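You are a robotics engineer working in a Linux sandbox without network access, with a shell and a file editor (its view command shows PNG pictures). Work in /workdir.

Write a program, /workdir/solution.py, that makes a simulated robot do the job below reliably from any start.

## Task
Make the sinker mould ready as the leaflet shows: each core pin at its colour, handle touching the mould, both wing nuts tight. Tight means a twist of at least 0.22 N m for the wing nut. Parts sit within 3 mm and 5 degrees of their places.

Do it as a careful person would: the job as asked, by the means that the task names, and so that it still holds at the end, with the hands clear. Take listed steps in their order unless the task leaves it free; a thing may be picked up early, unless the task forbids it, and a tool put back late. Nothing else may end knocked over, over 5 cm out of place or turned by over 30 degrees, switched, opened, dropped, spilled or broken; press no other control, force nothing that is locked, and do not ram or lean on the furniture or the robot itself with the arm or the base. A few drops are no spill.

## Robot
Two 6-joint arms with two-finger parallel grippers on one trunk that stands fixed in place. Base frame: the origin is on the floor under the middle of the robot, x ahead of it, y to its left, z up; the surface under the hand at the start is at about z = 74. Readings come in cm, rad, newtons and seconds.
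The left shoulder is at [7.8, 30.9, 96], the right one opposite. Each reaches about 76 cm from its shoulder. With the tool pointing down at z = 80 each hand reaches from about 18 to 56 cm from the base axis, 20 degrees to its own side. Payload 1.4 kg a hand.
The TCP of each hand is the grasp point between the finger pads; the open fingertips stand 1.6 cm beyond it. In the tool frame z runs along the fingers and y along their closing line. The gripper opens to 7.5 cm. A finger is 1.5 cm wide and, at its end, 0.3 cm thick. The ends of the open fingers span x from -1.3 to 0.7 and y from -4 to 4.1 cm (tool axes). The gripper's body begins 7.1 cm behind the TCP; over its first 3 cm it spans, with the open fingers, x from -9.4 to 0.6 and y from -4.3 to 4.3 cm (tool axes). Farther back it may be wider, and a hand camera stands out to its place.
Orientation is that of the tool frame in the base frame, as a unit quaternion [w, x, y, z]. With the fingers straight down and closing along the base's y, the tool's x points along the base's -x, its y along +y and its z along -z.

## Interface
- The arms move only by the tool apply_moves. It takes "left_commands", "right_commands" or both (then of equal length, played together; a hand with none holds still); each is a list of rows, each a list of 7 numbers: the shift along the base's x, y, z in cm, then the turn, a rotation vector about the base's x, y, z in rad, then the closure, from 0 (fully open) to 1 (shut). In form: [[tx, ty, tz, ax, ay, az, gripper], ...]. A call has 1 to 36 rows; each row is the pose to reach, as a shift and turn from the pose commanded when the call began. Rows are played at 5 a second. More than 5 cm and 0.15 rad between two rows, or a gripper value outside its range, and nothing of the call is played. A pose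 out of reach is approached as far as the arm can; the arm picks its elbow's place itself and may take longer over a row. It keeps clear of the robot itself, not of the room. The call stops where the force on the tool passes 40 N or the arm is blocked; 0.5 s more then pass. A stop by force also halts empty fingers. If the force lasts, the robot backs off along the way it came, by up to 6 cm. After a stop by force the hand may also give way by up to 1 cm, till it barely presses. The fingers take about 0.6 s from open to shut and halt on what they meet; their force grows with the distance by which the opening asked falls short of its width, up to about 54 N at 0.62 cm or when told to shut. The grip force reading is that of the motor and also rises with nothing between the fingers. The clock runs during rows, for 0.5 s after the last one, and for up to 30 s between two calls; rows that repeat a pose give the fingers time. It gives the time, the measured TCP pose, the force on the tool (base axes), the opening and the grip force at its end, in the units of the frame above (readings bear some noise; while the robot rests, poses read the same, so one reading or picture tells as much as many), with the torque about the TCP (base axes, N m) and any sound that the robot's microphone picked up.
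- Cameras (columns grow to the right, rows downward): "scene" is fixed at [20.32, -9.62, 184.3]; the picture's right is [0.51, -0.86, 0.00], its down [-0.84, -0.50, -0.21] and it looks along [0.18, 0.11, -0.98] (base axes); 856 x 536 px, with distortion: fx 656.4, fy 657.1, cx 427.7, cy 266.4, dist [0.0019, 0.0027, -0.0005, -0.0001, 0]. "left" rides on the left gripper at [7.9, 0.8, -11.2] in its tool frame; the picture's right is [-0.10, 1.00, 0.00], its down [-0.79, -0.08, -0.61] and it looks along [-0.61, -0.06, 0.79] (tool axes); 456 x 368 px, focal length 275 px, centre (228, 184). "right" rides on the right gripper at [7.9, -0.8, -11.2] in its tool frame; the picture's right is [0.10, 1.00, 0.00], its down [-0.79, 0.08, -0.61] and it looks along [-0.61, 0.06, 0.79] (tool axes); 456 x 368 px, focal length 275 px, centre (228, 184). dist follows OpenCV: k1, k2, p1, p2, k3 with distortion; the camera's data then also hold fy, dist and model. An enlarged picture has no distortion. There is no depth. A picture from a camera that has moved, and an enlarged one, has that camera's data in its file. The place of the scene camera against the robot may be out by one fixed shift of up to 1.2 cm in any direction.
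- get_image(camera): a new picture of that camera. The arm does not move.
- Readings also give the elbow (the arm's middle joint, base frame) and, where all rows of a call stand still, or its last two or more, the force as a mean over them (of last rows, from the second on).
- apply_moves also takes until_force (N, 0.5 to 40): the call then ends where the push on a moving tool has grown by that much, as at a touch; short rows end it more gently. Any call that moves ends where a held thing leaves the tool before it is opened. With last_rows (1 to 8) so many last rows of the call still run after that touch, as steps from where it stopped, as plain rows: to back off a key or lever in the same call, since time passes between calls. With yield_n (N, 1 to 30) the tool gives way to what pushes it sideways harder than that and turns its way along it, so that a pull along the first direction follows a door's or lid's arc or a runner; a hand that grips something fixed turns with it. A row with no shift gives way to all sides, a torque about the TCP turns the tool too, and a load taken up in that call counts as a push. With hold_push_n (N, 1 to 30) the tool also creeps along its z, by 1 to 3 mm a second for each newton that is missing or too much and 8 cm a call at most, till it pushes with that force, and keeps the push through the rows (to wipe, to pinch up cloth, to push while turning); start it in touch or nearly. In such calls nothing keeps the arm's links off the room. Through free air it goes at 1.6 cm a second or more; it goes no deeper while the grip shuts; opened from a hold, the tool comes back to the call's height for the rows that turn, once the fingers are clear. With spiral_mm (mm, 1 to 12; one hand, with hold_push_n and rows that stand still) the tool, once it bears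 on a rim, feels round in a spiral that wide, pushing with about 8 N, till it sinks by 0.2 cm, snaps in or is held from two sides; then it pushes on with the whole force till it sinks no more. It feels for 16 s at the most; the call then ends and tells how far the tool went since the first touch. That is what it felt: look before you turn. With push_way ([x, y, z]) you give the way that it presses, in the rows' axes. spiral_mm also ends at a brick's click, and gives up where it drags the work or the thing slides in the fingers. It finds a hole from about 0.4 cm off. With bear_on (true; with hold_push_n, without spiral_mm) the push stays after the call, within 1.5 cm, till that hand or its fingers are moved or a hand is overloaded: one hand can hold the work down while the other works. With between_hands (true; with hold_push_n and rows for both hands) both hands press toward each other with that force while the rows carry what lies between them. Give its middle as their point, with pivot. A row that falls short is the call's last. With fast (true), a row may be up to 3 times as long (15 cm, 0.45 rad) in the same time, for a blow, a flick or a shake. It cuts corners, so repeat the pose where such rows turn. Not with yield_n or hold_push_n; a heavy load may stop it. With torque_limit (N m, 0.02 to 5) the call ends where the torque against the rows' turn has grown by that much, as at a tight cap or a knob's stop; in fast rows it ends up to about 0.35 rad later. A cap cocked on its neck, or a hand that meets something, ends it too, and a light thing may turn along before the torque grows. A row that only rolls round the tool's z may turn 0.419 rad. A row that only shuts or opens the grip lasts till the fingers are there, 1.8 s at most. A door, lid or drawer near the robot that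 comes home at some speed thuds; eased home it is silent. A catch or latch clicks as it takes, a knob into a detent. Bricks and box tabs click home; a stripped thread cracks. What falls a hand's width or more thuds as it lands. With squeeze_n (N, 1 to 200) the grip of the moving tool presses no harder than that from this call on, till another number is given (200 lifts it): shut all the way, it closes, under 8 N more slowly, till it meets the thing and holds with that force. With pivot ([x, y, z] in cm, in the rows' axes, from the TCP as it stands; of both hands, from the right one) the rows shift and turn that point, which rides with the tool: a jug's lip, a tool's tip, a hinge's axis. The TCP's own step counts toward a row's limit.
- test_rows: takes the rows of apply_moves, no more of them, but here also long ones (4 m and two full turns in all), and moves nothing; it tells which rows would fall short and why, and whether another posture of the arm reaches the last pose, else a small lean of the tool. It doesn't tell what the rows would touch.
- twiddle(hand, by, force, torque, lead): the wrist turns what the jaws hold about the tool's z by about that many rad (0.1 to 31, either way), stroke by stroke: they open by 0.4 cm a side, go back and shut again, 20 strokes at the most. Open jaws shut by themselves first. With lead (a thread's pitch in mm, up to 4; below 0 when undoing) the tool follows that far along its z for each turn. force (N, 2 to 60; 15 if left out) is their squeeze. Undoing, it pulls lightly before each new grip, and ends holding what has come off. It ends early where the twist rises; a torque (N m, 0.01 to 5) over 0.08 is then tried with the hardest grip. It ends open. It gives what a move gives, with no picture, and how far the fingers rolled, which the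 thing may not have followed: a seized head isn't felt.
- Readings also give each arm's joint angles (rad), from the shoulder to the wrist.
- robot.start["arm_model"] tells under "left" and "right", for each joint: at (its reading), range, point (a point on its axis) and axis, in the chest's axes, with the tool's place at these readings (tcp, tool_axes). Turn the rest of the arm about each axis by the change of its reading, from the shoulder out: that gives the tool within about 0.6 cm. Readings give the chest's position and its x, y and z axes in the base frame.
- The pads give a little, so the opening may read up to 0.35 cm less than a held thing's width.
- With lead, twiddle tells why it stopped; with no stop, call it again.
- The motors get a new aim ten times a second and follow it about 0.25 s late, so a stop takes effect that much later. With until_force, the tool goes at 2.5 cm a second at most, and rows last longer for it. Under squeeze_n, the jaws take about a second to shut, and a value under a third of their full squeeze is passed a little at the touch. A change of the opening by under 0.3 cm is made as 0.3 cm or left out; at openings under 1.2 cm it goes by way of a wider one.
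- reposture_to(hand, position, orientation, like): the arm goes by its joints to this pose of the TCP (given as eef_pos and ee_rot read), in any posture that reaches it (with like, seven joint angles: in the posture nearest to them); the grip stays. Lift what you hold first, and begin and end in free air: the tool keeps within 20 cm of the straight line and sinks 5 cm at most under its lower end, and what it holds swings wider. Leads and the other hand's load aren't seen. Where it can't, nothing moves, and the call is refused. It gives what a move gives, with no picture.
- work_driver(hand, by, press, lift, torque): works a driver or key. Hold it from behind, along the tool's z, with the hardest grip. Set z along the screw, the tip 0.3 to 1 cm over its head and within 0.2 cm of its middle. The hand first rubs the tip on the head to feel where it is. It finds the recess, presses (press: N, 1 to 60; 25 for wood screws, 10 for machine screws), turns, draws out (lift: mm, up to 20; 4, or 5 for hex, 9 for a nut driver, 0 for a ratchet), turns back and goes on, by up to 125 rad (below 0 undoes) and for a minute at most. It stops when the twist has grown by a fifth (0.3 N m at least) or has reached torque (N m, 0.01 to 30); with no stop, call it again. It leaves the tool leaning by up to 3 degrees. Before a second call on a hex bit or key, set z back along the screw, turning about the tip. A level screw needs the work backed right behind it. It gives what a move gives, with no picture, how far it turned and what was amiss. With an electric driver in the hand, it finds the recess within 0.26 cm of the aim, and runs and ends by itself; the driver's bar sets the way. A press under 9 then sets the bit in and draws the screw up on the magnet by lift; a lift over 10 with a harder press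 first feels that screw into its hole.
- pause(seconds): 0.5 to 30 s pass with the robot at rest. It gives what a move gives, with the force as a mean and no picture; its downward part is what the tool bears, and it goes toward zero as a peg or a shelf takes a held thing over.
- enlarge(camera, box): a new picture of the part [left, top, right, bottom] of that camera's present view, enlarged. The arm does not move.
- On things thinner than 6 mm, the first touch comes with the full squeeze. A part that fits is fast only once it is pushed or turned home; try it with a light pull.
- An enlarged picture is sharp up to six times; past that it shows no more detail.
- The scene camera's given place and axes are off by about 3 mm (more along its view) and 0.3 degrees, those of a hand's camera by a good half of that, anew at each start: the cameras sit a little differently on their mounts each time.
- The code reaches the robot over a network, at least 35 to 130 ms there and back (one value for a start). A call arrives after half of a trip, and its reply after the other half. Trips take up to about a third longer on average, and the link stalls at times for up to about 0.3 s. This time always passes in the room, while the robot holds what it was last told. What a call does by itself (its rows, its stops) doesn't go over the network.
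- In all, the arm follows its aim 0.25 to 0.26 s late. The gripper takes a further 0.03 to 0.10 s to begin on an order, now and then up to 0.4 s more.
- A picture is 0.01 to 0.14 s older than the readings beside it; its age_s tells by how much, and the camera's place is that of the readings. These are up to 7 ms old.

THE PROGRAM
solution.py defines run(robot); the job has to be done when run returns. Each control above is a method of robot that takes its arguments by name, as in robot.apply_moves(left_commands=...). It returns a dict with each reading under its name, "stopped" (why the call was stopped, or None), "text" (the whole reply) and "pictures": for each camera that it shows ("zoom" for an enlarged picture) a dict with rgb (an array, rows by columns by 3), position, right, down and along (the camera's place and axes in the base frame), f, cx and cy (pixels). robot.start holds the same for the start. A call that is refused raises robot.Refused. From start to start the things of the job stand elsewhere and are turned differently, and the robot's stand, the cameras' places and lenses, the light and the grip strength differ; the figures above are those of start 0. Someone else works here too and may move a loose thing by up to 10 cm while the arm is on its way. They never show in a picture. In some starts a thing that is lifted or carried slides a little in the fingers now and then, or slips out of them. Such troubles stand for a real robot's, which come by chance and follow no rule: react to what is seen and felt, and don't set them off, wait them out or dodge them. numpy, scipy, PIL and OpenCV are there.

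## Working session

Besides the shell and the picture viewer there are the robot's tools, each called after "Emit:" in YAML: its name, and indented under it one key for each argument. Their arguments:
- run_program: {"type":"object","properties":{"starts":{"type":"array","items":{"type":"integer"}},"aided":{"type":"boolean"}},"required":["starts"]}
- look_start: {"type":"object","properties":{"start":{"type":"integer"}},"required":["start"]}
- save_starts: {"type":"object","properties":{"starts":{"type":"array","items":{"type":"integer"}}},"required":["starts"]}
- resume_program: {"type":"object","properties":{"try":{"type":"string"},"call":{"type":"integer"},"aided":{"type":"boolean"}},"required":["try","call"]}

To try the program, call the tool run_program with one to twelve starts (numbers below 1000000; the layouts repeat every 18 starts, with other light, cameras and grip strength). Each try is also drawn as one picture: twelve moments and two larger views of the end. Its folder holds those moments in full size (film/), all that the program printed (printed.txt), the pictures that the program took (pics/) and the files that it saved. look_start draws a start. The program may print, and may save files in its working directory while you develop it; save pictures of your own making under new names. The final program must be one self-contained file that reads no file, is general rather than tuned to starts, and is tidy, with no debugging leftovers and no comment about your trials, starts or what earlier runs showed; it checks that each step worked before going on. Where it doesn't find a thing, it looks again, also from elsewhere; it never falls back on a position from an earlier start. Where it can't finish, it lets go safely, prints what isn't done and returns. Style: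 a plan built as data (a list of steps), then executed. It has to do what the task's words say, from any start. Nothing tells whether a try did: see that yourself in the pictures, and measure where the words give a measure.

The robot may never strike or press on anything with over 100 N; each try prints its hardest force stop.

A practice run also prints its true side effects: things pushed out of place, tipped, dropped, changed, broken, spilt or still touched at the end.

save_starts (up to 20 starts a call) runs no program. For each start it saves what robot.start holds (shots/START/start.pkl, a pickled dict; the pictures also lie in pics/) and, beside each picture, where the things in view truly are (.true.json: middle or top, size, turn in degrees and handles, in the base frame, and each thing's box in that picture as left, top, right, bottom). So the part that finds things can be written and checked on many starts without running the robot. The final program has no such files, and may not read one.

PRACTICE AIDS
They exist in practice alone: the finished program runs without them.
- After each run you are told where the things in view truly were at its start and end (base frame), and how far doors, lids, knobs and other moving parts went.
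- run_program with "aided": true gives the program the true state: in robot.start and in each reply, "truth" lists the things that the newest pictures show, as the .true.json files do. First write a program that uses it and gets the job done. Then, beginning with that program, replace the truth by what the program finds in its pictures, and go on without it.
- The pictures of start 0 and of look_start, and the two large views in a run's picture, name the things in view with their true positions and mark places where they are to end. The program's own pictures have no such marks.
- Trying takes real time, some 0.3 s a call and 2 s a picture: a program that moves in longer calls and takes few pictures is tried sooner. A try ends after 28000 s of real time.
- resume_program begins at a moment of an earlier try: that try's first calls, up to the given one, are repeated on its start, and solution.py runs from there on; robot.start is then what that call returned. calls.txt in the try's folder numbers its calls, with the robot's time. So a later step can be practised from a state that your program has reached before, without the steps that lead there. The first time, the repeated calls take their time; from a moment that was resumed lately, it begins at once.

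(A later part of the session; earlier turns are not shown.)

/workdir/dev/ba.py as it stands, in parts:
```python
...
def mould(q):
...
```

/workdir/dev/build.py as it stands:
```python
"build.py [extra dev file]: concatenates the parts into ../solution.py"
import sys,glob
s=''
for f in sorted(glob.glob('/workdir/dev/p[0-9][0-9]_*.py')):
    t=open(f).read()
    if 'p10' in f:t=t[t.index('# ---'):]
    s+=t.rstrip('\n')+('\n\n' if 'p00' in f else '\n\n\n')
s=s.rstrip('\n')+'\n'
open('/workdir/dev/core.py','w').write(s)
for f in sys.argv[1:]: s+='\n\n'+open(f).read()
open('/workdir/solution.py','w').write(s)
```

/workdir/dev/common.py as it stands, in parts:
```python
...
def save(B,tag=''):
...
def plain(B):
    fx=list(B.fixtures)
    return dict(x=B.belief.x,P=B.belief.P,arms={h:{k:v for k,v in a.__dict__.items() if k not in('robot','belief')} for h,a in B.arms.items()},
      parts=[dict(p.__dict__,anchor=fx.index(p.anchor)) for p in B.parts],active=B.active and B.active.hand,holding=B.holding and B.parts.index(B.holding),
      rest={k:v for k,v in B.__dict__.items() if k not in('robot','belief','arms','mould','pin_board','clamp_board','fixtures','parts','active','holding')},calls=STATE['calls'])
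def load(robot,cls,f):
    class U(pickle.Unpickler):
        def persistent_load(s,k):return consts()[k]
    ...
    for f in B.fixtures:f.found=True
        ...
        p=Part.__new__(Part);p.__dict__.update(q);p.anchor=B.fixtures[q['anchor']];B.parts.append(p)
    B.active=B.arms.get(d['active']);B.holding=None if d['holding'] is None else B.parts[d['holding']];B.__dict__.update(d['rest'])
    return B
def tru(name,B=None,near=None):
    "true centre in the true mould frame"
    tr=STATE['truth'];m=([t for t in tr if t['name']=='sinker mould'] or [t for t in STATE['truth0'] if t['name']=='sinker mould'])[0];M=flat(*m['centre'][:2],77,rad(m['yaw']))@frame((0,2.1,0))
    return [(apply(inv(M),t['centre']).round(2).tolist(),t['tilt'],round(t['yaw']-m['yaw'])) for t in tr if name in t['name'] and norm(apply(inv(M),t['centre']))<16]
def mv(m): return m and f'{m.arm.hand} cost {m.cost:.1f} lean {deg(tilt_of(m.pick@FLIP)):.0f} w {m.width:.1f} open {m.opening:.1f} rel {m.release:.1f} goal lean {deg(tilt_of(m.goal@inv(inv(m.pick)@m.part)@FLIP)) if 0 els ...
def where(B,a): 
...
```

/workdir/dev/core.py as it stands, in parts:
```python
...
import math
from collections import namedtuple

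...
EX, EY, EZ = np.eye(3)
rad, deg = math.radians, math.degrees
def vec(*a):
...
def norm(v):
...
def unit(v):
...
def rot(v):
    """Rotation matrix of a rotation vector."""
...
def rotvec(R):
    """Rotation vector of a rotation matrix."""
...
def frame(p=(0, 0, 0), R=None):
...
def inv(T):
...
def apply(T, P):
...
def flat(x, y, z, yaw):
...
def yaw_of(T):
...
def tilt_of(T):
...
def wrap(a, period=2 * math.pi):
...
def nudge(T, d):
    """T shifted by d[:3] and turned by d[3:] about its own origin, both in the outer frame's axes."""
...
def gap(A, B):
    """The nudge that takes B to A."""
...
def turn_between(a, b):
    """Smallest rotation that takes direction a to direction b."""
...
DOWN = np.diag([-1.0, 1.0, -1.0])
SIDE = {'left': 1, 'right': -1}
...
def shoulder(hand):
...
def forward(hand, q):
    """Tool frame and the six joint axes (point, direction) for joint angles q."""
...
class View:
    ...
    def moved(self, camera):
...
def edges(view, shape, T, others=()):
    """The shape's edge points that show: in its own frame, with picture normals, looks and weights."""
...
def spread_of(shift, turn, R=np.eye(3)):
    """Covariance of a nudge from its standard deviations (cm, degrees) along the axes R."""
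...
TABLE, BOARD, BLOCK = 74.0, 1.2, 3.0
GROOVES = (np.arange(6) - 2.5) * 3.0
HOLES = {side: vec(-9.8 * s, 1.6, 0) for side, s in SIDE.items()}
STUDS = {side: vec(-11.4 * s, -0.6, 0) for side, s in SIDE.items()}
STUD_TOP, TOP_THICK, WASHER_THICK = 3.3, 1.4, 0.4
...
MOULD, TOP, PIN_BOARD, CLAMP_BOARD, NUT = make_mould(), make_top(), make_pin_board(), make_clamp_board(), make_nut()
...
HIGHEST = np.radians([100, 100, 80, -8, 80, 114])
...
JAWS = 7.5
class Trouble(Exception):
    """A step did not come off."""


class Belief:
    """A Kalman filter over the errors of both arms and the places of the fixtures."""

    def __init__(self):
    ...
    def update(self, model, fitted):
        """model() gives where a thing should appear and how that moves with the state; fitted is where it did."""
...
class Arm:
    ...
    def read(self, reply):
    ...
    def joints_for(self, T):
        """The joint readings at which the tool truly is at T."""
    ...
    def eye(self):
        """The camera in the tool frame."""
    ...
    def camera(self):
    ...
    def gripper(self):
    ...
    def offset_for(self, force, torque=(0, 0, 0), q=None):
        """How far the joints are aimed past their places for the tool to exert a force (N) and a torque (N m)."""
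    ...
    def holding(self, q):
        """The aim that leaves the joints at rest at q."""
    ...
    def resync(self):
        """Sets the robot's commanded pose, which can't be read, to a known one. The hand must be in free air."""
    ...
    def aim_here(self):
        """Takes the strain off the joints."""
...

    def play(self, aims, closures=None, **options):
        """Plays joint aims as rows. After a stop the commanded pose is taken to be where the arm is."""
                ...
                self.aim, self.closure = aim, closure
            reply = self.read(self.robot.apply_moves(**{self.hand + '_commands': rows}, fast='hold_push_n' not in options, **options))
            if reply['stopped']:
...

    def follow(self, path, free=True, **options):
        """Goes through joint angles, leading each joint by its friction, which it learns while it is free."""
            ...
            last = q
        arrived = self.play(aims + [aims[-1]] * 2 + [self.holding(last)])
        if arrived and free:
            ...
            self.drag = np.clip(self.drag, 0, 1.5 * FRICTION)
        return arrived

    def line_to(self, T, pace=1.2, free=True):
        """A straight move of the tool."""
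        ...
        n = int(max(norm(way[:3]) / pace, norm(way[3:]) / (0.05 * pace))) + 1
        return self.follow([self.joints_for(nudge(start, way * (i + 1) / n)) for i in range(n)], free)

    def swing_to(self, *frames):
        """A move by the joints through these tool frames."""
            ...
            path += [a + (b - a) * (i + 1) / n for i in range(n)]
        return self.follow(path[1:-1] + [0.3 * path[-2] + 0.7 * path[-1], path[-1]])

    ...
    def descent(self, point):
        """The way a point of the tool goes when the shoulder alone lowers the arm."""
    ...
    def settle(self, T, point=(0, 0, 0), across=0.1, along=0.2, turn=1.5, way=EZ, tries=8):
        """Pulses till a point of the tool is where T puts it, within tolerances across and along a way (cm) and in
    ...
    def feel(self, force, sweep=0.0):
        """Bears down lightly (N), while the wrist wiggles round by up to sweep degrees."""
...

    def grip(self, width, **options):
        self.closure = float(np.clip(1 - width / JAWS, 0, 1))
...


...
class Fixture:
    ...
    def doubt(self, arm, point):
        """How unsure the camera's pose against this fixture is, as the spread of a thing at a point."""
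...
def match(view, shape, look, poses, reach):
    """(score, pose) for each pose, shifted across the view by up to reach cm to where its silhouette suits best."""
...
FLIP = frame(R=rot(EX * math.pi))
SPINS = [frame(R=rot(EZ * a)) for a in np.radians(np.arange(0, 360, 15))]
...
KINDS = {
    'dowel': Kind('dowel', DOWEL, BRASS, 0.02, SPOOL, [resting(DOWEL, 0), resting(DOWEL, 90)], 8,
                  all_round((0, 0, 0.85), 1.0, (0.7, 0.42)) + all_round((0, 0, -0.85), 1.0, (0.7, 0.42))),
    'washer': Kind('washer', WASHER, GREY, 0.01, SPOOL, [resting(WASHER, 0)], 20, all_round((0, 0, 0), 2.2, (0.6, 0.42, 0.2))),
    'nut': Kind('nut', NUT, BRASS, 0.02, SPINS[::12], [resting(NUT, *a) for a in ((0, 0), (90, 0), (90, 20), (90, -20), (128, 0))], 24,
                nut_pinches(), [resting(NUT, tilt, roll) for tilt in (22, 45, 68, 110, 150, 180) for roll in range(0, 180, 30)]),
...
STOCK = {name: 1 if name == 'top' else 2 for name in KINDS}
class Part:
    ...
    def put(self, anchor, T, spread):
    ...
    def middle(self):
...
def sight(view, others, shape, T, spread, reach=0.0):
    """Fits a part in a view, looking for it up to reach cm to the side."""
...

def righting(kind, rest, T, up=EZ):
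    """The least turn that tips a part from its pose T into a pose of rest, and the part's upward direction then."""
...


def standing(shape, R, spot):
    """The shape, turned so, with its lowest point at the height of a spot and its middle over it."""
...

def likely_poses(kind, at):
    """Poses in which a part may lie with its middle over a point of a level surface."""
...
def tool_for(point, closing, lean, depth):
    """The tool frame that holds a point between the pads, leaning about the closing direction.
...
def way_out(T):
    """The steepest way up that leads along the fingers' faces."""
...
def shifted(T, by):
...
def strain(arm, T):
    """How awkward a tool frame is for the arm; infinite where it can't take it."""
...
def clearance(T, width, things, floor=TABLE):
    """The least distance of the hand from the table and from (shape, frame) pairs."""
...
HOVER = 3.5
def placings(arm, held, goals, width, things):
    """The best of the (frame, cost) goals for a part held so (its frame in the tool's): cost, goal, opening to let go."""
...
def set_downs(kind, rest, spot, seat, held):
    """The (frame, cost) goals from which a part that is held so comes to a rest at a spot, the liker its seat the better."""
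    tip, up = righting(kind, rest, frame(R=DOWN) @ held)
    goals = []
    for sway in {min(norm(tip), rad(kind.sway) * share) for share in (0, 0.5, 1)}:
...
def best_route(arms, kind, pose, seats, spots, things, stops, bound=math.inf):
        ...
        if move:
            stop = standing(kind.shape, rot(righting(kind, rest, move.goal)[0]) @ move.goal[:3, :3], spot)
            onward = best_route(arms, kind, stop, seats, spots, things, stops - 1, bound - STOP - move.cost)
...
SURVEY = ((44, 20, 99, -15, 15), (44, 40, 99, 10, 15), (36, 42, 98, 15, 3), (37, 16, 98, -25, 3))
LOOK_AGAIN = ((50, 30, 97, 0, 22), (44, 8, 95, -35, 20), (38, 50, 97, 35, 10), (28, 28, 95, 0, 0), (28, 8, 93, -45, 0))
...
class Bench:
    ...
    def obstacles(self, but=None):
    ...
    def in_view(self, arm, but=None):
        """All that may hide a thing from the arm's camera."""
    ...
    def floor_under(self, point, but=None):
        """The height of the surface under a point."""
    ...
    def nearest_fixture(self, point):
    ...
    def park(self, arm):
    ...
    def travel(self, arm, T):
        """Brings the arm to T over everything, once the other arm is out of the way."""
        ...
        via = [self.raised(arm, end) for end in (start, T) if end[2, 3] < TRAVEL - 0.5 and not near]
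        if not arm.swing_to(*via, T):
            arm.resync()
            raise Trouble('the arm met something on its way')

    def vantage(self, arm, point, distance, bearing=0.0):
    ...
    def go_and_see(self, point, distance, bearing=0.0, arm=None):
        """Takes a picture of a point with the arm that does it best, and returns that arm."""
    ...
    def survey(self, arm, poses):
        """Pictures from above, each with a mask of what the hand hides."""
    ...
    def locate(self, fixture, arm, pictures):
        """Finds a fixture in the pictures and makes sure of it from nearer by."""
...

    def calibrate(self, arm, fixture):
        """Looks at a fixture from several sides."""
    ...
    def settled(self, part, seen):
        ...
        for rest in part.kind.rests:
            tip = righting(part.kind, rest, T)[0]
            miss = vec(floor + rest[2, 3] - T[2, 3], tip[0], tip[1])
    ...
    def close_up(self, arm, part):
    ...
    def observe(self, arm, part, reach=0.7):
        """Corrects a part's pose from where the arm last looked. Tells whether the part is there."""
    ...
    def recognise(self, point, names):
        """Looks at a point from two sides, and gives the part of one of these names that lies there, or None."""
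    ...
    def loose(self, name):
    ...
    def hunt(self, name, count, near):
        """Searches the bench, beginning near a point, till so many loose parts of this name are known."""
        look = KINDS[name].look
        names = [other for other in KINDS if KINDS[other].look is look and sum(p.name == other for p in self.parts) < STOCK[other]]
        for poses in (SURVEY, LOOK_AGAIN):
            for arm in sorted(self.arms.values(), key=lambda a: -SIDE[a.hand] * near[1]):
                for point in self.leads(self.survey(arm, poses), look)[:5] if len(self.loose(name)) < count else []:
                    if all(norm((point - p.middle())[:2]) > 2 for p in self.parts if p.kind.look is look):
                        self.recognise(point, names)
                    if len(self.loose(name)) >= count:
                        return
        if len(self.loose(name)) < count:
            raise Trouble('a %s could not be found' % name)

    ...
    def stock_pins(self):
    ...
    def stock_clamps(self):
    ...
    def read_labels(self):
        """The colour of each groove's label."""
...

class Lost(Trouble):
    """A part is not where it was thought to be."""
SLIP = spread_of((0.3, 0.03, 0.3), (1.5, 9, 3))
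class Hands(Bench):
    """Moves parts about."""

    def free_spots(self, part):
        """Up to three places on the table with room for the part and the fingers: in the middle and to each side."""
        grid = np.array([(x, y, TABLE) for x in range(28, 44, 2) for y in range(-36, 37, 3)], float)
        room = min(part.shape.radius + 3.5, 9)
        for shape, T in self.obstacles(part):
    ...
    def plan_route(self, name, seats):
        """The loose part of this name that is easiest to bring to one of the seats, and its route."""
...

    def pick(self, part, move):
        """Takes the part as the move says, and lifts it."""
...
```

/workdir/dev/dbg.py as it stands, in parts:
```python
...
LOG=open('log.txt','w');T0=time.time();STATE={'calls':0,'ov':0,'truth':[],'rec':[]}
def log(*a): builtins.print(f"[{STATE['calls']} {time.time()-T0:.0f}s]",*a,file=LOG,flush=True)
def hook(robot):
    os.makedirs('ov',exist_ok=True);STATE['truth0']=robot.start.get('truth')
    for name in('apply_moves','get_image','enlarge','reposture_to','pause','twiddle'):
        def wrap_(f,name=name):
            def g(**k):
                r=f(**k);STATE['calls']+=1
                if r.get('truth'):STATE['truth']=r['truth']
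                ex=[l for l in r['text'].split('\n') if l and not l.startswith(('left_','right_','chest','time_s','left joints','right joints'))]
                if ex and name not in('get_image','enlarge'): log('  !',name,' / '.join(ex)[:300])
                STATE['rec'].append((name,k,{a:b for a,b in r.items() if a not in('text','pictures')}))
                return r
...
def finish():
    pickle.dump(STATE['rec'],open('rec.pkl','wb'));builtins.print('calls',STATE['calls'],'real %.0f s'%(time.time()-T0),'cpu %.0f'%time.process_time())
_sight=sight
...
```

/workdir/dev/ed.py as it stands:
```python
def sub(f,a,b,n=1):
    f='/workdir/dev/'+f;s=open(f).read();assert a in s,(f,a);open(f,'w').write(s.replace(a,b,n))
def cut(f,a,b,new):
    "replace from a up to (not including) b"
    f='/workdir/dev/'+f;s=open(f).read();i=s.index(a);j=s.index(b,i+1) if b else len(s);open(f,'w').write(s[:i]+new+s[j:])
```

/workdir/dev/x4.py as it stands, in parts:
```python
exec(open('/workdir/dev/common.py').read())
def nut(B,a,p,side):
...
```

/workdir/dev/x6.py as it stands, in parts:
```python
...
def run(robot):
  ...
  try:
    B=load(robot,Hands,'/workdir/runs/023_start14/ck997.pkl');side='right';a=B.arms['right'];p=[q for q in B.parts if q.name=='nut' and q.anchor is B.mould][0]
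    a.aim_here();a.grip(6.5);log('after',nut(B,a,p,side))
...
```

```bash
cd /workdir/dev; python - <<'E'
from ed import *
sub('p50_cell.py',"fast='hold_push_n' not in options, **options)","fast=not options, **options)")
sub('p50_cell.py',"arrived = self.play(aims + [aims[-1]] * 2 + [self.holding(last)])","arrived = self.play(aims + [aims[-1]] * 2 + [self.holding(last)], **options)")
cut('p50_cell.py',"    def play(self, aims","    def follow",'''    def play(self, aims, **options):
        """Plays joint aims as rows. After a stop the commanded pose is taken to be where the arm is."""
        for first in range(0, len(aims), 36):
            origin, part = forward(self.hand, self.aim)[0], aims[first:first + 36]
            rows = [[*gap(forward(self.hand, aim)[0], origin).tolist(), float(self.closure)] for aim in part]
            reply = self.read(self.robot.apply_moves(**{self.hand + '_commands': rows}, fast=not options, **options))
            self.aim = self.q if reply['stopped'] else part[-1]
            if reply['stopped']:
                raise Stopped(reply['stopped'])

''')
sub('p50_cell.py','''    """A step did not come off."""
''','''    """A step did not come off."""


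class Stopped(Trouble):
    """The robot ended a move early."""
''')
sub('p50_cell.py',"""        arrived = self.play(aims + [aims[-1]] * 2 + [self.holding(last)], **options)
        if arrived and free:""","""        self.play(aims + [aims[-1]] * 2 + [self.holding(last)], **options)
        if free:""")
sub('p50_cell.py',"        return arrived\n","")
sub('p50_cell.py',"        return self.follow([self.joints_for","        self.follow([self.joints_for")
sub('p50_cell.py',"        return self.follow(path[1:-1]","        self.follow(path[1:-1]")
cut('p50_cell.py',"    def grip(self",None,'''    def push(self, force, torque=(0, 0, 0)):
        """Builds up a force (N) and a torque (N m) with the tool."""
        base, push = self.holding(self.q), self.offset_for(force, torque)
        base = base + np.sign(push) * self.drag.mean(0) * (abs(push) > rad(0.1))
        self.play([base + push * t for t in (0.2, 0.4, 0.6, 0.8, 1, 1, 1)])

    def grip(self, width):
        self.closure = float(np.clip(1 - width / JAWS, 0, 1))
        self.play([self.aim] * 3)
''')
sub('p80_work.py',"""        if not arm.swing_to(*via, T):
            arm.resync()
            raise Trouble('the arm met something on its way')
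""","""        arm.swing_to(*via, T)
""")
sub('p80_work.py',"    def calibrate(self",'''    def find(self, arm, *fixtures):
        """Searches for fixtures with this arm, and with the other and from other sides if need be."""
        for poses in (SURVEY, LOOK_AGAIN):
            for seeker in sorted(self.arms.values(), key=lambda a: a is not arm):
                pictures = self.survey(seeker, poses)
                for fixture in fixtures:
                    if not fixture.found and self.locate(fixture, seeker, pictures):
                        self.calibrate(seeker, fixture)
                if all(fixture.found for fixture in fixtures):
                    return
        raise Trouble('the %s could not be found' % next(f.name for f in fixtures if not f.found))

    def calibrate(self''')
sub('p80_work.py',"""        look = KINDS[name].look
        names =""","""        if len(self.loose(name)) >= count:
            return
        look = KINDS[name].look
        names =""")
sub('p80_work.py',"[:5] if len(self.loose(name)) < count else []:","[:5]:")
sub('p80_work.py',"""        if len(self.loose(name)) < count:
            raise Trouble('a %s could not be found' % name)""","""        raise Trouble('a %s could not be found' % name)""")
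open('p80_work.py','a').write('''
    def take_stock(self):
        """Finds the fixtures and the parts, and gives the labels' colours."""
        left, right = self.arms['left'], self.arms['right']
        for arm in (left, right):
            arm.resync()
            self.park(arm)
        self.find(right, self.mould, self.clamp_board)
        colours = self.read_labels()
        self.stock_clamps()
        self.find(left, self.pin_board)
        self.calibrate(left, self.mould)
        self.stock_pins()
        for name, kind in KINDS.items():
            self.hunt(name, STOCK[name], (self.pin_board if kind.name in ('dowel', 'pin') else self.clamp_board).T[:3, 3])
        return colours
''')
cut('p90_hands.py',"    def pick(self",None,'''    def fetch(self, name, seats):
        """Takes up a part of this name so that it can be brought to one of the seats, and gives that move.

        On the way the part may be put on the table, to be stood up or left to the other arm."""
        for _ in range(4):
            self.hunt(name, 1, self.last_seen)
            part, route = self.plan_route(name, seats)
            self.pick(part, route.move)
            if route.stop is None:
                return route.move
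            self.set_down(route.move.arm, route.move.goal, route.move.release, route.stop)
        raise Trouble('the %s does not lie as it should' % name)

    def lose(self, part):
        self.parts.remove(part)
        self.last_seen = part.middle()

    def pick(self, part, move):
        """Takes the part as the move says, and lifts it."""
        arm, held = move.arm, inv(move.pick) @ part.T
        out = way_out(move.pick)
        clear = (apply(part.T, part.shape.points) @ out).max() - (apply(move.pick, arm.gripper()[0].points) @ out).min() + 0.4
        arm.closure = 1 - move.opening / JAWS
        self.travel(arm, shifted(move.pick, max(HOVER, clear + 1) * out))
        for height in (clear, 0.25, 0):
            self.look(arm)
            if not self.observe(arm, part, 0.9 if height == clear else 0.3):
                self.lose(part)
                raise Trouble('the %s is not where it was' % part.name)
            target = part.T @ inv(held)
            if clearance(target, move.opening, self.obstacles(part)) < -0.25:
                raise Trouble('there is no room for the fingers at the %s' % part.name)
            if height:
                arm.line_to(shifted(target, height * out), 0.8)
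            if height != 0.25:
                arm.settle(shifted(target, height * out), (0, 0, 1), 0.1, 0.3 if height else 0.1, 2.5)
        arm.grip(0)
        if not -0.45 < arm.width - move.width < 0.25:
            width = arm.width
            self.let_go(arm, move.opening)
            part.spread = part.spread + spread_of(0.3, 10)
            raise Trouble('the fingers closed to %.1f cm on the %s' % (width, part.name))
        self.holding, self.held, self.span = part, self.gripped(inv(arm.tool()) @ part.T, held), move.width
        self.wobble = spread_of((0.08, 0.03, 0.08), (1, 3, 2))
        arm.payload = part.kind.mass
        arm.line_to(shifted(arm.tool(), HOVER * EZ), 0.7, free=False)
        self.look(arm)
        self.check_hold(arm)

    @staticmethod
    def gripped(before, planned):
        """Where the closing fingers bring a part: it keeps its place along their faces."""
        miss = gap(before, planned)
        return nudge(planned, miss * (1, 0, 1, 0, 1, 0))

    def check_hold(self, arm):
        """Measures how the part sits in the hand."""
        part, tool = self.holding, arm.tool()
        part.put(part.anchor, tool @ self.held, part.spread)
        if arm.width < 0.4 * self.span:
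            raise Trouble('the %s has left the fingers' % part.name)
        view, others = self.close_up(arm, part)[0].moved(arm.eye()), [(shape, inv(tool) @ T) for shape, T in self.in_view(arm, part)]
        firm = sight(view, others, part.shape, self.held, self.wobble + spread_of(0.01, 0.2))
        slid = sight(view, others, part.shape, self.held, self.wobble + SLIP, 0.8)
        seen = slid if slid.quality > firm.quality + 0.08 else firm
        if seen.quality < 0.4:
            raise Trouble('the %s has shifted in the fingers' % part.name)
        self.held, self.wobble = seen.T, seen.spread

    def let_go(self, arm, opening):
        """Opens the fingers and draws them off."""
        if self.holding:
            T = arm.tool() @ self.held
            self.holding.put(self.nearest_fixture(T[:3, 3]), T, spread_of(0.25, 6))
        self.holding, arm.payload = None, 0.0
        arm.aim_here()
        arm.grip(opening)
        arm.line_to(shifted(arm.tool(), HOVER * way_out(arm.tool())), 0.8, free=False)
        arm.resync()

    def set_down(self, arm, goal, opening, stop):
        """Puts the part on the table at a goal frame, and sees whether it comes to lie at the stop."""
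        part = self.holding
        self.travel(arm, shifted(goal @ inv(self.held), 2 * EZ))
        self.look(arm)
        self.check_hold(arm)
        target = shifted(goal @ inv(self.held), 0.2 * EZ)
        arm.line_to(shifted(target, 0.2 * EZ), 0.5)
        arm.settle(target, self.held[:3, 3], 0.4, 0.15, 2)
        arm.feel(1.5)
        stop = shifted(stop, ((arm.tool() @ self.held)[:3, 3] - goal[:3, 3]) * (1, 1, 0))
        self.let_go(arm, opening + 0.8)
        part.put(part.anchor, stop, spread_of((0.5, 0.5, 0.1), (3, 3, 12)))
        self.look(arm)
        if not self.observe(arm, part, 1.2):
            self.lose(part)
            self.recognise(stop[:3, 3] * (1, 1, 0) + TABLE * EZ, [part.name])

    def put_aside(self, arm):
        """Gets rid of the part in the hand, on a free piece of the table."""
        part, kind = self.holding, self.holding.kind
        for rest in kind.rests:
            for spot in sorted(self.free_spots(part), key=lambda spot: norm(spot - shoulder(arm.hand))):
                goals = set_downs(kind, rest, spot, arm.tool() @ self.held, self.held)
                _, goal, opening = placings(arm, self.held, goals, self.span, self.obstacles())
                if goal is not None:
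                    return self.set_down(arm, goal, opening, at_rest(kind, rest, goal, spot))
        tool = flat(*self.free_spots(part)[0], 0) @ frame(R=DOWN)
        self.set_down(arm, *[standing(part.shape, tool @ self.held, tool[:3, 3]), self.span + 1.4] * 2)

    def recover(self):
        """Brings the hand clear and empty after trouble."""
        arm = self.active
        if arm is None:
            return
        if self.holding and arm.width < 0.4 * self.span:
            self.holding.put(self.holding.anchor, arm.tool() @ self.held, self.holding.spread)
            self.lose(self.holding)
            self.holding, arm.payload = None, 0.0
        if not self.holding:
            return self.let_go(arm, max(arm.width + 1.4 * (arm.closure == 1), (1 - arm.closure) * JAWS))
        arm.line_to(shifted(arm.tool(), HOVER * EZ), 0.5, free=False)
        arm.resync()
        self.put_aside(arm)

    # Work at the mould. Frames and points are in the mould's frame here.

    def placed(self, arm):
        """The held part's frame."""
        return inv(self.mould.T) @ arm.tool() @ self.held

    def watch(self, arm, point):
        """Measures the mould round one of its points, and the part in the hand."""
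        self.look(arm, (apply(self.mould.T, point), 9))
        self.check_hold(arm)

    def align(self, arm, goal, point, height, across, turn):
        """Brings the part so high over its goal that lowering the shoulder will land it there.

        point is the point at which that counts most; across (cm) and turn (degrees) are the tolerances."""
        pulses = 0
        for _ in range(5):
            self.watch(arm, point)
            tip = apply(self.held @ inv(goal), point)
            way = arm.descent(tip)
            target = shifted(self.mould.T @ goal @ inv(self.held), way * height / way[2])
            miss = gap(target, arm.tool())
            if norm(miss[:3]) > 1.1 or miss[2] > 0.5 * height or pulses == 8:
                arm.line_to(shifted(target, 0.4 * EZ), 0.6, free=miss[2] < 0)
            pulses = arm.settle(target, tip, across, 0.16, turn, way)
            if norm(miss[:3]) < 0.4 and not pulses:
                return

    def touched(self, arm, point, sunk):
        """The part has come down on a surface that it seems to be so far under: it must be nearer to the camera."""
        sightline = unit(apply(inv(arm.tool()) @ self.mould.T, point) - arm.eye()[:3, 3])
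        rise = -(arm.tool()[:3, :3] @ sightline)[2]
        self.held = shifted(self.held, sightline * float(np.clip(-sunk * rise / (rise ** 2 + 0.01), -0.5, 0.5)))

    def engage(self, arm, entry, point, depth, approach):
        """Lowers the part from its entry pose into a hole or over a stud, by depth or more."""
        for attempt in range(10):
            aside = 0.07 * (attempt > 2) * vec(math.cos(2.4 * attempt), math.sin(2.4 * attempt), 0)
            self.align(arm, shifted(entry, aside), point + aside, *approach)
            arm.feel(2)
            for _ in range(4):
                before = self.placed(arm)[2, 3]
                if before > entry[2, 3] - depth:
                    arm.feel(2, 2.5)
                if before - self.placed(arm)[2, 3] < 0.1:
                    break
            self.watch(arm, point)
            sunk = entry[2, 3] - self.placed(arm)[2, 3]
            if sunk > depth - 0.15:
                return
            self.touched(arm, point, sunk)
        raise Trouble('the %s would not go on' % self.holding.name)

    def sink(self, arm, goal):
        """Lowers a part that is on its studs, till it is at its goal or goes no farther."""
        for _ in range(8):
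            left = self.placed(arm)[2, 3] - goal[2, 3]
            if left < 0.15:
                return
            arm.line_to(self.mould.T @ shifted(goal, max(0.0, left - 0.7) * EZ) @ inv(self.held), 0.2, free=False)
            if self.placed(arm)[2, 3] - goal[2, 3] > left - 0.15:
                arm.feel(3, 2)
                if self.placed(arm)[2, 3] - goal[2, 3] > left - 0.15:
                    return
''')
sub('p90_hands.py',"""        tool = flat(*self.free_spots(part)[0], 0) @ frame(R=DOWN)
        self.set_down(arm, *[standing(part.shape, tool @ self.held, tool[:3, 3]), self.span + 1.4] * 2)
""","""        goal = standing(part.shape, DOWN @ self.held[:3, :3], self.free_spots(part)[0])
        self.set_down(arm, goal, self.span + 1.4, goal)
""")
cut('p90_hands.py',"class Lost(Trouble)","SLIP =","")
sub('p90_hands.py','''    """Moves parts about."""
''','''    """Moves parts about."""

    def __init__(self, robot):
        super().__init__(robot)
        self.span, self.wobble, self.last_seen = 0.0, None, vec(45, 0, TABLE)
''')
sub('p70_parts.py',"stop = standing(kind.shape, rot(righting(kind, rest, move.goal)[0]) @ move.goal[:3, :3], spot)","stop = at_rest(kind, rest, move.goal, spot)")
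sub('p70_parts.py',"def likely_poses(kind, at):",'''def at_rest(kind, rest, T, spot):
    """The pose in which a part comes to rest at a spot from its pose T."""
    return standing(kind.shape, rot(righting(kind, rest, T)) @ T[:3, :3], spot)


def likely_poses(kind, at):''')
cut('p70_parts.py',"def righting","def standing",'''def righting(kind, rest, T):
    """The least turn that tips a part from its pose T into a pose of rest."""
    ups = np.array([T[:3, :3] @ alike[:3, :3] @ rest[2, :3] for alike in kind.alike])
    return rotvec(turn_between(ups[ups[:, 2].argmax()], EZ))


''')
sub('p70_parts.py',"tip, up = righting(kind, rest, frame(R=DOWN) @ held)\n    goals = []","tip, goals = righting(kind, rest, DOWN @ held[:3, :3]), []")
sub('p80_work.py',"righting(part.kind, rest, T)[0]","righting(part.kind, rest, T)")
E
cat > p92_nuts.py <<'E'
# ---------------------------------------------------------------- screwing the wing nuts

NOTCH, PITCH = rad(6), 0.125
TWIST = 0.7


def hub_grip(at, heading, lean):
    """The tool frame that holds an upright nut by its hub."""
    return tool_for(at + 0.7 * EZ, rot(EZ * heading)[:, 1], lean, 0.42)


class Wrench:
    """The strokes that an arm can make round a stud. A heading is counted in notches."""

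    def __init__(self, arm, at, things):
        self.arm, self.sweeps = arm, {}
        for lean in np.radians([0, 8, 15, 22, 28, 34, 40, 46]):
            grips = [hub_grip(at, k * NOTCH, lean) for k in range(60)]
            free = [strain(arm, T) < math.inf and clearance(T, 2.0, things) > 0.05 for T in grips]
            self.sweeps[lean] = [next(n for n in range(61) if n == 60 or not free[k - n]) - 1 for k in range(60)]

    def strokes(self, wings):
        """(notches to turn, heading against the wings, lean) of the strokes that can begin with the wings at a heading."""
        return [(sweeps[(wings + off) % 60], off, lean) for lean, sweeps in self.sweeps.items()
                for off in (*range(-3, 4), *range(27, 34))]

    def best(self, wings, enough=32):
        """The stroke that goes far enough with the least lean and the squarest grip."""
        return max(self.strokes(wings), key=lambda s: min(s[0], enough) - 4 * abs(s[2] - rad(15)) - 0.3 * abs(wrap(s[1], 30)))

    def worth(self):
        """The mean number of notches to a stroke, or 0 where the wings can get out of reach."""
        turns = [self.best(wings)[0] for wings in range(30)]
        return float(np.mean(turns)) * (min(turns) > 0)


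class Fitter(Hands):
    """Screws nuts down."""

    def read_nut(self, arm, nut):
        """Measures the height and the heading of a nut on its stud. Tells whether it is there."""
        view, others = self.close_up(arm, nut)
        spread = spread_of((0.02, 0.02, 0.12), (0.7, 0.7, 8)) + self.mould.doubt(arm, nut.middle())
        seen = sight(view, others, NUT, nut.T, spread, 0.3)
        if seen.quality < 0.8:
            tries = [sight(view, others, NUT, nut.T @ spin, spread + spread_of((0, 0, 0.25), 0), 0.4) for spin in SPINS[:12]]
            seen = max(tries, key=lambda s: s.quality * s.count)
        if seen.quality < 0.55:
            return False
        nut.put(self.mould, flat(*nut.T[:2, 3], (seen.T[2, 3] + nut.T[2, 3]) / 2, yaw_of(seen.T)), seen.spread)
        return True

    def take_hub(self, wrench, nut, enough):
        """Grips the nut's hub, and gives the angle through which it can be turned from there."""
        arm, lift = wrench.arm, 0.0
        for _ in range(6):
            wings = round(yaw_of(nut.T) / NOTCH)
            notches, off, lean = wrench.best(wings, enough)
            arm.closure = 1 - 4.4 / JAWS
            self.travel(arm, shifted(hub_grip(nut.T[:3, 3], (wings + off) * NOTCH, lean), 2.2 * EZ))
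            self.look(arm, (nut.middle(), 9))
            if not self.read_nut(arm, nut):
                raise Trouble('the nut is not on its stud')
            if abs(wrap(yaw_of(nut.T) - (wings + off) * NOTCH, math.pi)) > 3.9 * NOTCH:
                continue
            target = hub_grip(nut.T[:3, 3] + lift * EZ, (wings + off) * NOTCH, lean)
            arm.line_to(shifted(target, 0.1 * EZ), 0.6)
            arm.settle(target, (0, 0, 1), 0.16, 0.14, 3)
            arm.grip(0)
            if 1.3 < arm.width < 1.85:
                return notches * NOTCH
            lift += 0.15 if arm.width > 1.5 else -0.15
            self.let_go(arm, 4.4)
        raise Trouble('the nut could not be gripped')

    def turn_nut(self, arm, nut, angle, pace):
        """Turns the gripped nut on by an angle. Tells whether it ran freely."""
        start, axis, n = arm.tool(), frame(nut.T[:3, 3]), int(angle / pace) + 1
        turns = [flat(0, 0, -PITCH * a / (2 * math.pi), -a) for a in np.linspace(0, angle, n + 1)[1:]]
        try:
            arm.follow([arm.joints_for(axis @ turn @ inv(axis) @ start) for turn in turns], free=False, torque_limit=0.25)
        except Stopped:
            return False
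        finally:
            done = angle + wrap(yaw_of(start @ inv(arm.tool())) - angle)
            nut.put(self.mould, nut.T @ flat(0, 0, -PITCH * done / (2 * math.pi), -done), nut.spread)
        return True

    def twist_nut(self, arm, nut):
        """Twists the gripped nut with the full torque. Tells whether it stands up to that."""
        start = arm.tool()
        for _ in range(14):
            before = arm.tool()
            arm.push((0, 0, 0), -TWIST * EZ)
            if yaw_of(before @ inv(arm.tool())) < rad(0.8) and arm.torque[2] > 0.7 * TWIST:
                return True
            if yaw_of(start @ inv(arm.tool())) > rad(55) or arm.q[5] > HIGHEST[5]:
                break
        nut.put(self.mould, nut.T @ flat(0, 0, 0, yaw_of(arm.tool() @ inv(start))), nut.spread)
        return False

    def screw_down(self, nut, seat):
        """Turns a nut that is on its stud, stroke by stroke, till it is tight on its seat."""
        wrench = max((Wrench(arm, seat[:3, 3], self.obstacles(nut)) for arm in self.arms.values()), key=Wrench.worth)
        arm, free, total = wrench.arm, True, 0.0
        if not wrench.worth():
            raise Trouble('neither arm can reach round the nut')
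        for _ in range(90):
            angle = self.take_hub(wrench, nut, 32 if free else 8)
            height = nut.T[2, 3] - seat[2, 3]
            if free:
                free = self.turn_nut(arm, nut, angle, 0.12 if height > 0.35 else 0.06)
            elif self.twist_nut(arm, nut):
                self.let_go(arm, 4.4)
                if height > 0.25:
                    raise Trouble('the nut is stuck')
                return
            else:
                free = True
            self.let_go(arm, 4.4)
            total += angle
            if total > 2 * math.pi * 2 / PITCH:
                break
        raise Trouble('the nut does not get tight')
E
cat > p95_job.py <<'E'
# ---------------------------------------------------------------- the job

# A step: the part that it is about, that part's seat in the mould's frame, the method that gets it there,
# and the titles of the earlier steps whose parts it covers.
Step = namedtuple('Step', 'title part seat method covers', defaults=[()])

# How a part goes in: the heights over its seat at which it enters, is surely in, and is let go;
# then the height from which it is lowered, and the tolerances there across (cm) and in its turn (degrees).
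Entry = namedtuple('Entry', 'meets caught released approach')
ENTRIES = {'dowel': Entry(1.6, 0.95, 0.8, (0.35, 0.05, 1.5)),
           'top': Entry(STUD_TOP, STUD_TOP - 0.8, 0.6, (0.5, 0.06, (1, 1, 0.3))),
           'washer': Entry(1.9, 1.25, 1.0, (0.35, 0.06, 2)),
           'nut': Entry(0.8, 0.2, 0.0, (0.35, 0.06, 2))}


class Job(Fitter):
    """Carries out steps, and keeps track of which of them hold."""

    def __init__(self, robot):
        super().__init__(robot)
        self.plan, self.done = [], {}

    # The methods of the steps.

    def bring(self, step, rise):
        """Brings the step's part over its seat, and gives the arm, the seat as the part is turned, and the opening to let go."""
        alike = SPINS if step.part == 'nut' else KINDS[step.part].alike
        move = self.fetch(step.part, [self.mould.T @ shifted(step.seat, rise * EZ) @ turn for turn in alike])
        return move.arm, shifted(inv(self.mould.T) @ move.goal, -rise * EZ), move.release

    def hover(self, arm, goal):
        self.travel(arm, self.mould.T @ goal @ inv(self.held))

    def put_on(self, step):
        """Lets a part down into its hole or over its studs."""
        entry = ENTRIES[step.part]
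        arm, seat, opening = self.bring(step, entry.released)
        self.hover(arm, shifted(seat, (entry.meets + 2.5) * EZ))
        self.review(step.covers, arm)
        point = seat[:3, 3] * (1, 1, 0) + EZ * (0 if step.part == 'dowel' else STUD_TOP)
        self.engage(arm, shifted(seat, entry.meets * EZ), point, entry.meets - entry.caught, entry.approach)
        if step.part == 'top':
            self.sink(arm, shifted(seat, entry.released * EZ))
        self.leave(arm, step, seat, opening)

    def lay_in(self, step):
        """Lays a pin in its groove and slides it in till its handle touches."""
        arm, seat, opening = self.bring(step, 0)
        self.hover(arm, shifted(seat, 2.5 * EZ))
        self.align(arm, shifted(seat, -0.3 * EY), seat[:3, 3] * (1, 0, 0), 0.45, 0.05, (2, 2, 0.6))
        arm.feel(2)
        arm.feel(1.5, 1.5)
        for _ in range(3):
            arm.push(self.mould.T[:3, :3] @ vec(0, 3, -1))
            self.watch(arm, seat[:3, 3])
            if self.placed(arm)[1, 3] > seat[1, 3] - 0.1:
                break
        self.leave(arm, step, seat, opening)

    def tighten(self, step):
        self.review(step.covers)
        nut = self.done[step.covers[-1]]
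        try:
            self.screw_down(nut, self.mould.T @ step.seat)
        except Trouble:
            self.recover()
            self.review(step.covers)
            raise
        self.done[step.title] = nut

    def leave(self, arm, step, seat, opening):
        """Lets go of the step's part, and sees whether it is on its seat."""
        part = self.holding
        turned = seat if step.part != 'nut' else flat(*seat[:3, 3], yaw_of(self.placed(arm)))
        self.let_go(arm, opening)
        part.put(self.mould, self.mould.T @ turned, spread_of(0.03, 0.5))
        part.home, self.done[step.title] = True, part
        self.review([step.title], arm)

    # Checks.

    def on_seat(self, arm, part):
        """Whether a part shows on its seat from where the arm last looked; None if too little of it shows."""
        view, others = self.close_up(arm, part)
        if len(edges(view, part.shape, part.T, others)) < 25:
            return None
        if part.name == 'nut':
            return self.read_nut(arm, part) and part.local[2, 3] < STUD_TOP - 0.5
        leeway = spread_of((0.04, 0.3, 0.06) if part.kind.name == 'pin' else (0.04, 0.04, 0.4), 1.5, self.mould.T)
        seen = sight(view, others, part.shape, part.T, leeway + self.mould.doubt(arm, part.middle()), 0.4)
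        return seen.quality > 0.55 and norm(seen.T[:3, 3] - part.T[:3, 3]) < 0.22 and tilt_of(inv(part.T) @ seen.T) < rad(5)

    def review(self, titles, arm=None):
        """Makes sure that the parts of these steps are still on their seats, looking again from elsewhere if in doubt."""
        if arm and titles:
            self.look(arm)
        for title in titles:
            part = self.done[title]
            good = arm and self.on_seat(arm, part)
            if good is None and self.holding:
                continue
            for bearing in (0, 30, -30):
                if not good:
                    if self.holding:
                        self.put_aside(arm)
                        self.review(titles)
                        raise Trouble('%s had to be looked at again' % title)
                    arm = self.go_and_see(part.middle(), 30 if part.name == 'top' else 20, bearing)
                    good = self.on_seat(arm, part)
            if not good:
                self.undone(part)
                raise Trouble('not as it should be: %s' % title)

    def undone(self, part):
        """Notes that a part is off its seat, and looks for it there."""
        self.done = {title: other for title, other in self.done.items() if other is not part}
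        self.lose(part)
        point = part.middle()
        self.recognise(vec(*point[:2], self.floor_under(point)), [part.name])

    # The run.

    def carry_out(self, plan):
        self.plan, troubles = plan, Counter()
        while len(self.done) < len(plan):
            step = next(step for step in plan if step.title not in self.done)
            try:
                step.method(self, step)
            except Trouble as trouble:
                print('%s: %s' % (step.title, trouble))
                troubles[step.title] += 1
                self.recover()
                if troubles[step.title] > 5:
                    return


def make_plan(colours):
    """The leaflet's steps, for the colours of the labels from left to right."""
    dowels = [Step(side + ' dowel in its hole', 'dowel', frame(HOLES[side] - 0.2 * EZ), Job.put_on) for side in SIDE]
    pins = [Step('%s pin in groove %d' % (colour, i + 1), colour + ' pin', frame((GROOVES[i], -2.8, 0), turn_between(EZ, EY)), Job.lay_in)
            for i, colour in enumerate(colours)]
    top = [Step('top on the mould', 'top', frame(), Job.put_on, [step.title for step in dowels + pins])]
    washers = [Step(side + ' washer on its stud', 'washer', frame(STUDS[side] + 1.6 * EZ), Job.put_on) for side in SIDE]
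    nuts = [Step(side + ' nut on its stud', 'nut', frame(STUDS[side] + 2.5 * EZ), Job.put_on, [washer.title])
            for side, washer in zip(SIDE, washers)]
    tight = [Step(side + ' nut tight', 'nut', frame(STUDS[side] + 1.8 * EZ), Job.tighten, [*nut.covers, nut.title])
             for side, nut in zip(SIDE, nuts)]
    return dowels + pins + top + washers + nuts + tight


def run(robot):
    job = Job(robot)
    plan = make_plan(job.take_stock())
    job.carry_out(plan)
    for arm in job.arms.values():
        job.park(arm)
    print('Not done:', [step.title for step in plan if step.title not in job.done])
E
sed -i 's/from collections import namedtuple/from collections import Counter, namedtuple/' p00_head.py
python build.py; python -m pyflakes core.py 2>/dev/null | head; grep -n "Lost" core.py
```

```text
(no output)
```

```bash
cd /workdir/runs/024_start14; ls; ls film | head -20; head -3 calls.txt; ls pics | head -4; du -sh /workdir/runs; df -h /workdir | tail -1
cd /workdir/dev; python - <<'E'
from ed import *
sub('common.py',"'parts','active','holding')},calls=STATE['calls'])","'parts','active','holding','done','plan')},calls=STATE['calls'],done={t:B.parts.index(p) for t,p in getattr(B,'done',{}).items()})")
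sub('common.py',"B.__dict__.update(d['rest'])","B.__dict__.update(d['rest']);B.done={t:B.parts[i] for t,i in d.get('done',{}).items()}")
sub('common.py',"    tr=STATE['truth'];m=([t","    if not STATE['truth0']:return ''\n    tr=STATE['truth'];m=([t")
sub('common.py',"or [t for t in STATE['truth0'] if t['name']=='sinker mould'])[0]","or [STATE['mould']])[0]")
sub('dbg.py',"if r.get('truth'):STATE['truth']=r['truth']","""if r.get('truth'):
                    STATE['truth']=r['truth']
                    for t in r['truth']:
                        if t['name']=='sinker mould':STATE['mould']=t""")
sub('dbg.py',"STATE['truth0']=robot.start.get('truth')","STATE['truth0']=robot.start.get('truth');STATE['mould']=([t for t in STATE['truth0'] or [] if t['name']=='sinker mould'] or [dict(centre=(50,0),yaw=-90)])[0]")
E
cat > xr.py <<'E'
exec(open('/workdir/dev/common.py').read())
print=log
def trace(cls,name,after=lambda s,r,*a:'',before=None):
    f=getattr(cls,name)
    def g(s,*a,**k):
        if before:log('>',name,before(s,*a))
        t=time.process_time()
        try:r=f(s,*a,**k)
        except Trouble as e:log('X',name,repr(e));raise
        log('<',name,after(s,r,*a),'cpu %.0f'%(time.process_time()-t) if time.process_time()-t>3 else '');return r
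    setattr(cls,name,g)
def key(p):return p.name.split()[0]
def held(s,arm):return f"{where(s,arm)} {[t for t in tru(key(s.holding)) if norm(vec(*t[0])-s.placed(arm)[:3,3])<3.5]}" if s.holding else ''
def pose(p):return p and f'{p.name} {p.middle().round(1)} tilt {deg(tilt_of(p.T)):.0f} yaw {deg(yaw_of(p.T)):.0f}'
trace(Job,'plan_route',lambda s,r,*a:f'{pose(r[0])} {mv(r[1].move)} goal lean {deg(tilt_of(r[1].move.goal@inv(r[0].T)@r[1].move.pick@FLIP)):.0f} stop {None if r[1].stop is None else r[1].stop[:3,3]}')
trace(Job,'pick',lambda s,r,p,m:f'w {m.arm.width} held {s.held[:3,3]} vs plan {gap(s.held,inv(m.pick)@STATE["pT"])}',lambda s,p,m:STATE.update(pT=p.T) or '')
trace(Job,'align',lambda s,r,arm,*a:held(s,arm))
trace(Job,'touched',lambda s,r,arm,pt,sunk:f'sunk {sunk:.2f} '+held(s,arm))
trace(Job,'engage',lambda s,r,arm,*a:held(s,arm))
trace(Job,'sink',lambda s,r,arm,*a:held(s,arm))
trace(Job,'set_down',lambda s,r,*a:[pose(p) for p in s.parts if not p.home and p.middle()[0]<45 and p.middle()[2]<75.6 and abs(p.middle()[1])<28])
trace(Job,'on_seat',lambda s,r,arm,p:f'{p.name} {r} {[t for t in tru(key(p)) if norm(vec(*t[0])-p.local[:3,3])<2.2]}')
trace(Job,'take_hub',lambda s,r,w,n,e:f'{w.arm.hand} {deg(r):.0f} deg lean {deg(tilt_of(w.arm.tool()@FLIP)):.0f} w {w.arm.width} z {n.local[2,3]:.2f} yaw {deg(yaw_of(n.local))%180:.0f} {[t for t in tru("nut") if t[0][0]*n.local[0,3]>0]}')
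trace(Job,'turn_nut',lambda s,r,a,*x:f'{r} T {a.torque}')
trace(Job,'twist_nut',lambda s,r,a,n:f'{r} T {a.torque} w {a.width} {tru("nut")}')
trace(Job,'take_stock',lambda s,r:f'{r}\n   '+'\n   '.join(pose(p) for p in s.parts if 'pin' not in p.name))
for n in('recover','put_aside','hunt_','locate'):
    if hasattr(Job,n):trace(Job,n,lambda s,r,*a:r)
def checkpointed(name):
    f=getattr(Job,name)
    def g(s,step):
        if not s.holding:save(s,'before '+step.title)
        return f(s,step)
    setattr(Job,name,g)
for n in('put_on','lay_in','tighten'):checkpointed(n)
_run,_Job,_stock=run,Job,Job.take_stock
def take_stock(s):
    if not getattr(s,'colours',None):s.colours=_stock(s)
    return s.colours
Job.take_stock=take_stock
def run(robot):
    global Job
    hook(robot)
    if robot.start['time_s']>0:
        B=load(robot,_Job,'/workdir/runs/'+open('/workdir/dev/resume.txt').read().strip())
        class M(type):
            def __call__(c,r):return B
        Job=M('Job',(_Job,),{})
    try:_run(robot)
    except Exception:builtins.print(traceback.format_exc()[-500:]);log(traceback.format_exc())
    finish();LOG.flush()
    L=open('log.txt').read().split('\n');builtins.print('\n'.join([l[:150] for l in L if '] X ' in l][:0]+[l[:150] for l in L[-2:]]))
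E
cat > L <<'E'
#!/bin/bash
# L run-number [from-call] [to-call] [filter]: condensed log
f=$(ls -d /workdir/runs/$1_*)/log.txt
awk -v a=${2:-0} -v b=${3:-99999} '{if(match($0,/^\[[0-9]+/))n=substr($0,2,RLENGTH-1)+0; if(n>=a&&n<=b)print}' $f | grep -v -E "${4:-  (fix|sight)|> pick}" | cut -c1-${W:-190}
E
chmod +x L; python build.py xr.py
```

```text
calls.txt
film
film.png
log.txt
ov
pics
printed.txt
rec.pkl
solution.py
00_933s.png
01_982s.png
02_982s.png
03_1037s.png
04_1095s.png
05_1095s.png
06_1155s.png
07_1155s.png
08_1217s.png
09_1281s.png
10_1281s.png
11_1286s.png
1 0.8 s reposture_to
2 3.5 s apply_moves
3 4.3 s reposture_to
1069_right.json
1069_right.png
1070_zoom.json
1070_zoom.png
843M	/workdir/runs
/dev/vda        252G  2.3G   79G   3% /
```

Emit:
run_program:
  starts: [14]
  aided: true

```text
start 14: the program ran to its end; ended at 2770 s after 1982 calls; force stops 0; side effects: none; picture: runs/025_start14/film.png
truly, at the start (base frame, cm): sinker mould middle [48.4, -4.5, 77.1], turned -85.0 degrees; blue core pin middle [46.8, 25.4, 76.8], turned -89.0 degrees; red core pin middle [46.7, 29.0, 76.8], turned -89.0 degrees; yellow core pin middle [46.7, 32.6, 76.8], turned -89.0 degrees; red core pin middle [47.0, 14.6, 76.8], turned -89.0 degrees; blue core pin middle [46.9, 21.8, 76.8], turned -89.0 degrees; yellow core pin middle [47.0, 18.2, 76.8], turned -89.0 degrees; brass dowel middle [55.3, 27.7, 76.6], turned 91.0 degrees; brass dowel middle [37.2, 3.1, 75.4], turned 25.0 degrees; mould top middle [55.9, -36.2, 76.9], turned -89.0 degrees; thick washer middle [46.7, -26.3, 76.1], turned 91.0 degrees; thick washer middle [46.8, -31.3, 76.1], turned 91.0 degrees; wing nut middle [45.3, -35.9, 76.2], turned 48.0 degrees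; wing nut middle [49.8, -50.7, 75.0], turned -167.0 degrees; pin board middle [48.2, 23.6, 75.5], turned -89.0 degrees; clamp board middle [51.4, -36.2, 75.2], turned -89.0 degrees
truly, at the end (base frame, cm): sinker mould middle [48.4, -4.5, 77.1], turned -85.0 degrees; blue core pin middle [48.6, 3.0, 77.0], turned -85.0 degrees; red core pin middle [48.8, 0.0, 77.0], turned -85.0 degrees; yellow core pin middle [49.1, -3.0, 77.0], turned -85.0 degrees; red core pin middle [49.4, -6.0, 77.0], turned -85.0 degrees; blue core pin middle [49.6, -9.0, 77.0], turned -85.0 degrees; yellow core pin middle [49.8, -12.0, 77.0], turned -85.0 degrees; brass dowel middle [51.2, 5.5, 76.8], turned 106.0 degrees; brass dowel middle [52.9, -14.0, 76.8], turned 38.0 degrees; mould top middle [50.4, -4.5, 77.7], turned -85.0 degrees; thick washer middle [48.9, 7.0, 78.6], turned 121.0 degrees; thick washer middle [50.9, -15.8, 78.6], turned 96.0 degrees; wing nut middle [48.9, 7.0, 79.8], turned -2.0 degrees; wing nut middle [50.9, -15.8, 80.5], turned -70.0 degrees; pin board middle [48.1, 23.6, 75.5], turned -89.0 degrees; clamp board middle [51.4, -36.2, 75.2], turned -89.0 degrees
ion.py", line 2125, in run
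    try:_run(robot)
        ~~~~^^^^^^^
  File "solution.py", line 2071, in run
    job.carry_out(plan)
    ~~~~~~~~~~~~~^^^^^^
  File "solution.py", line 2045, in carry_out
    step.method(self, step)
    ~~~~~~~~~~~^^^^^^^^^^^^
  File "solution.py", line 2108, in g
    if not s.holding:save(s,'before '+step.title)
                     ~~~~^^^^^^^^^^^^^^^^^^^^^^^^
  File "<string>", line 25, in save
AttributeError: Can't get local object 'recognise.<locals>.<lambda>'

calls 1982 real 1351 s cpu 97
```

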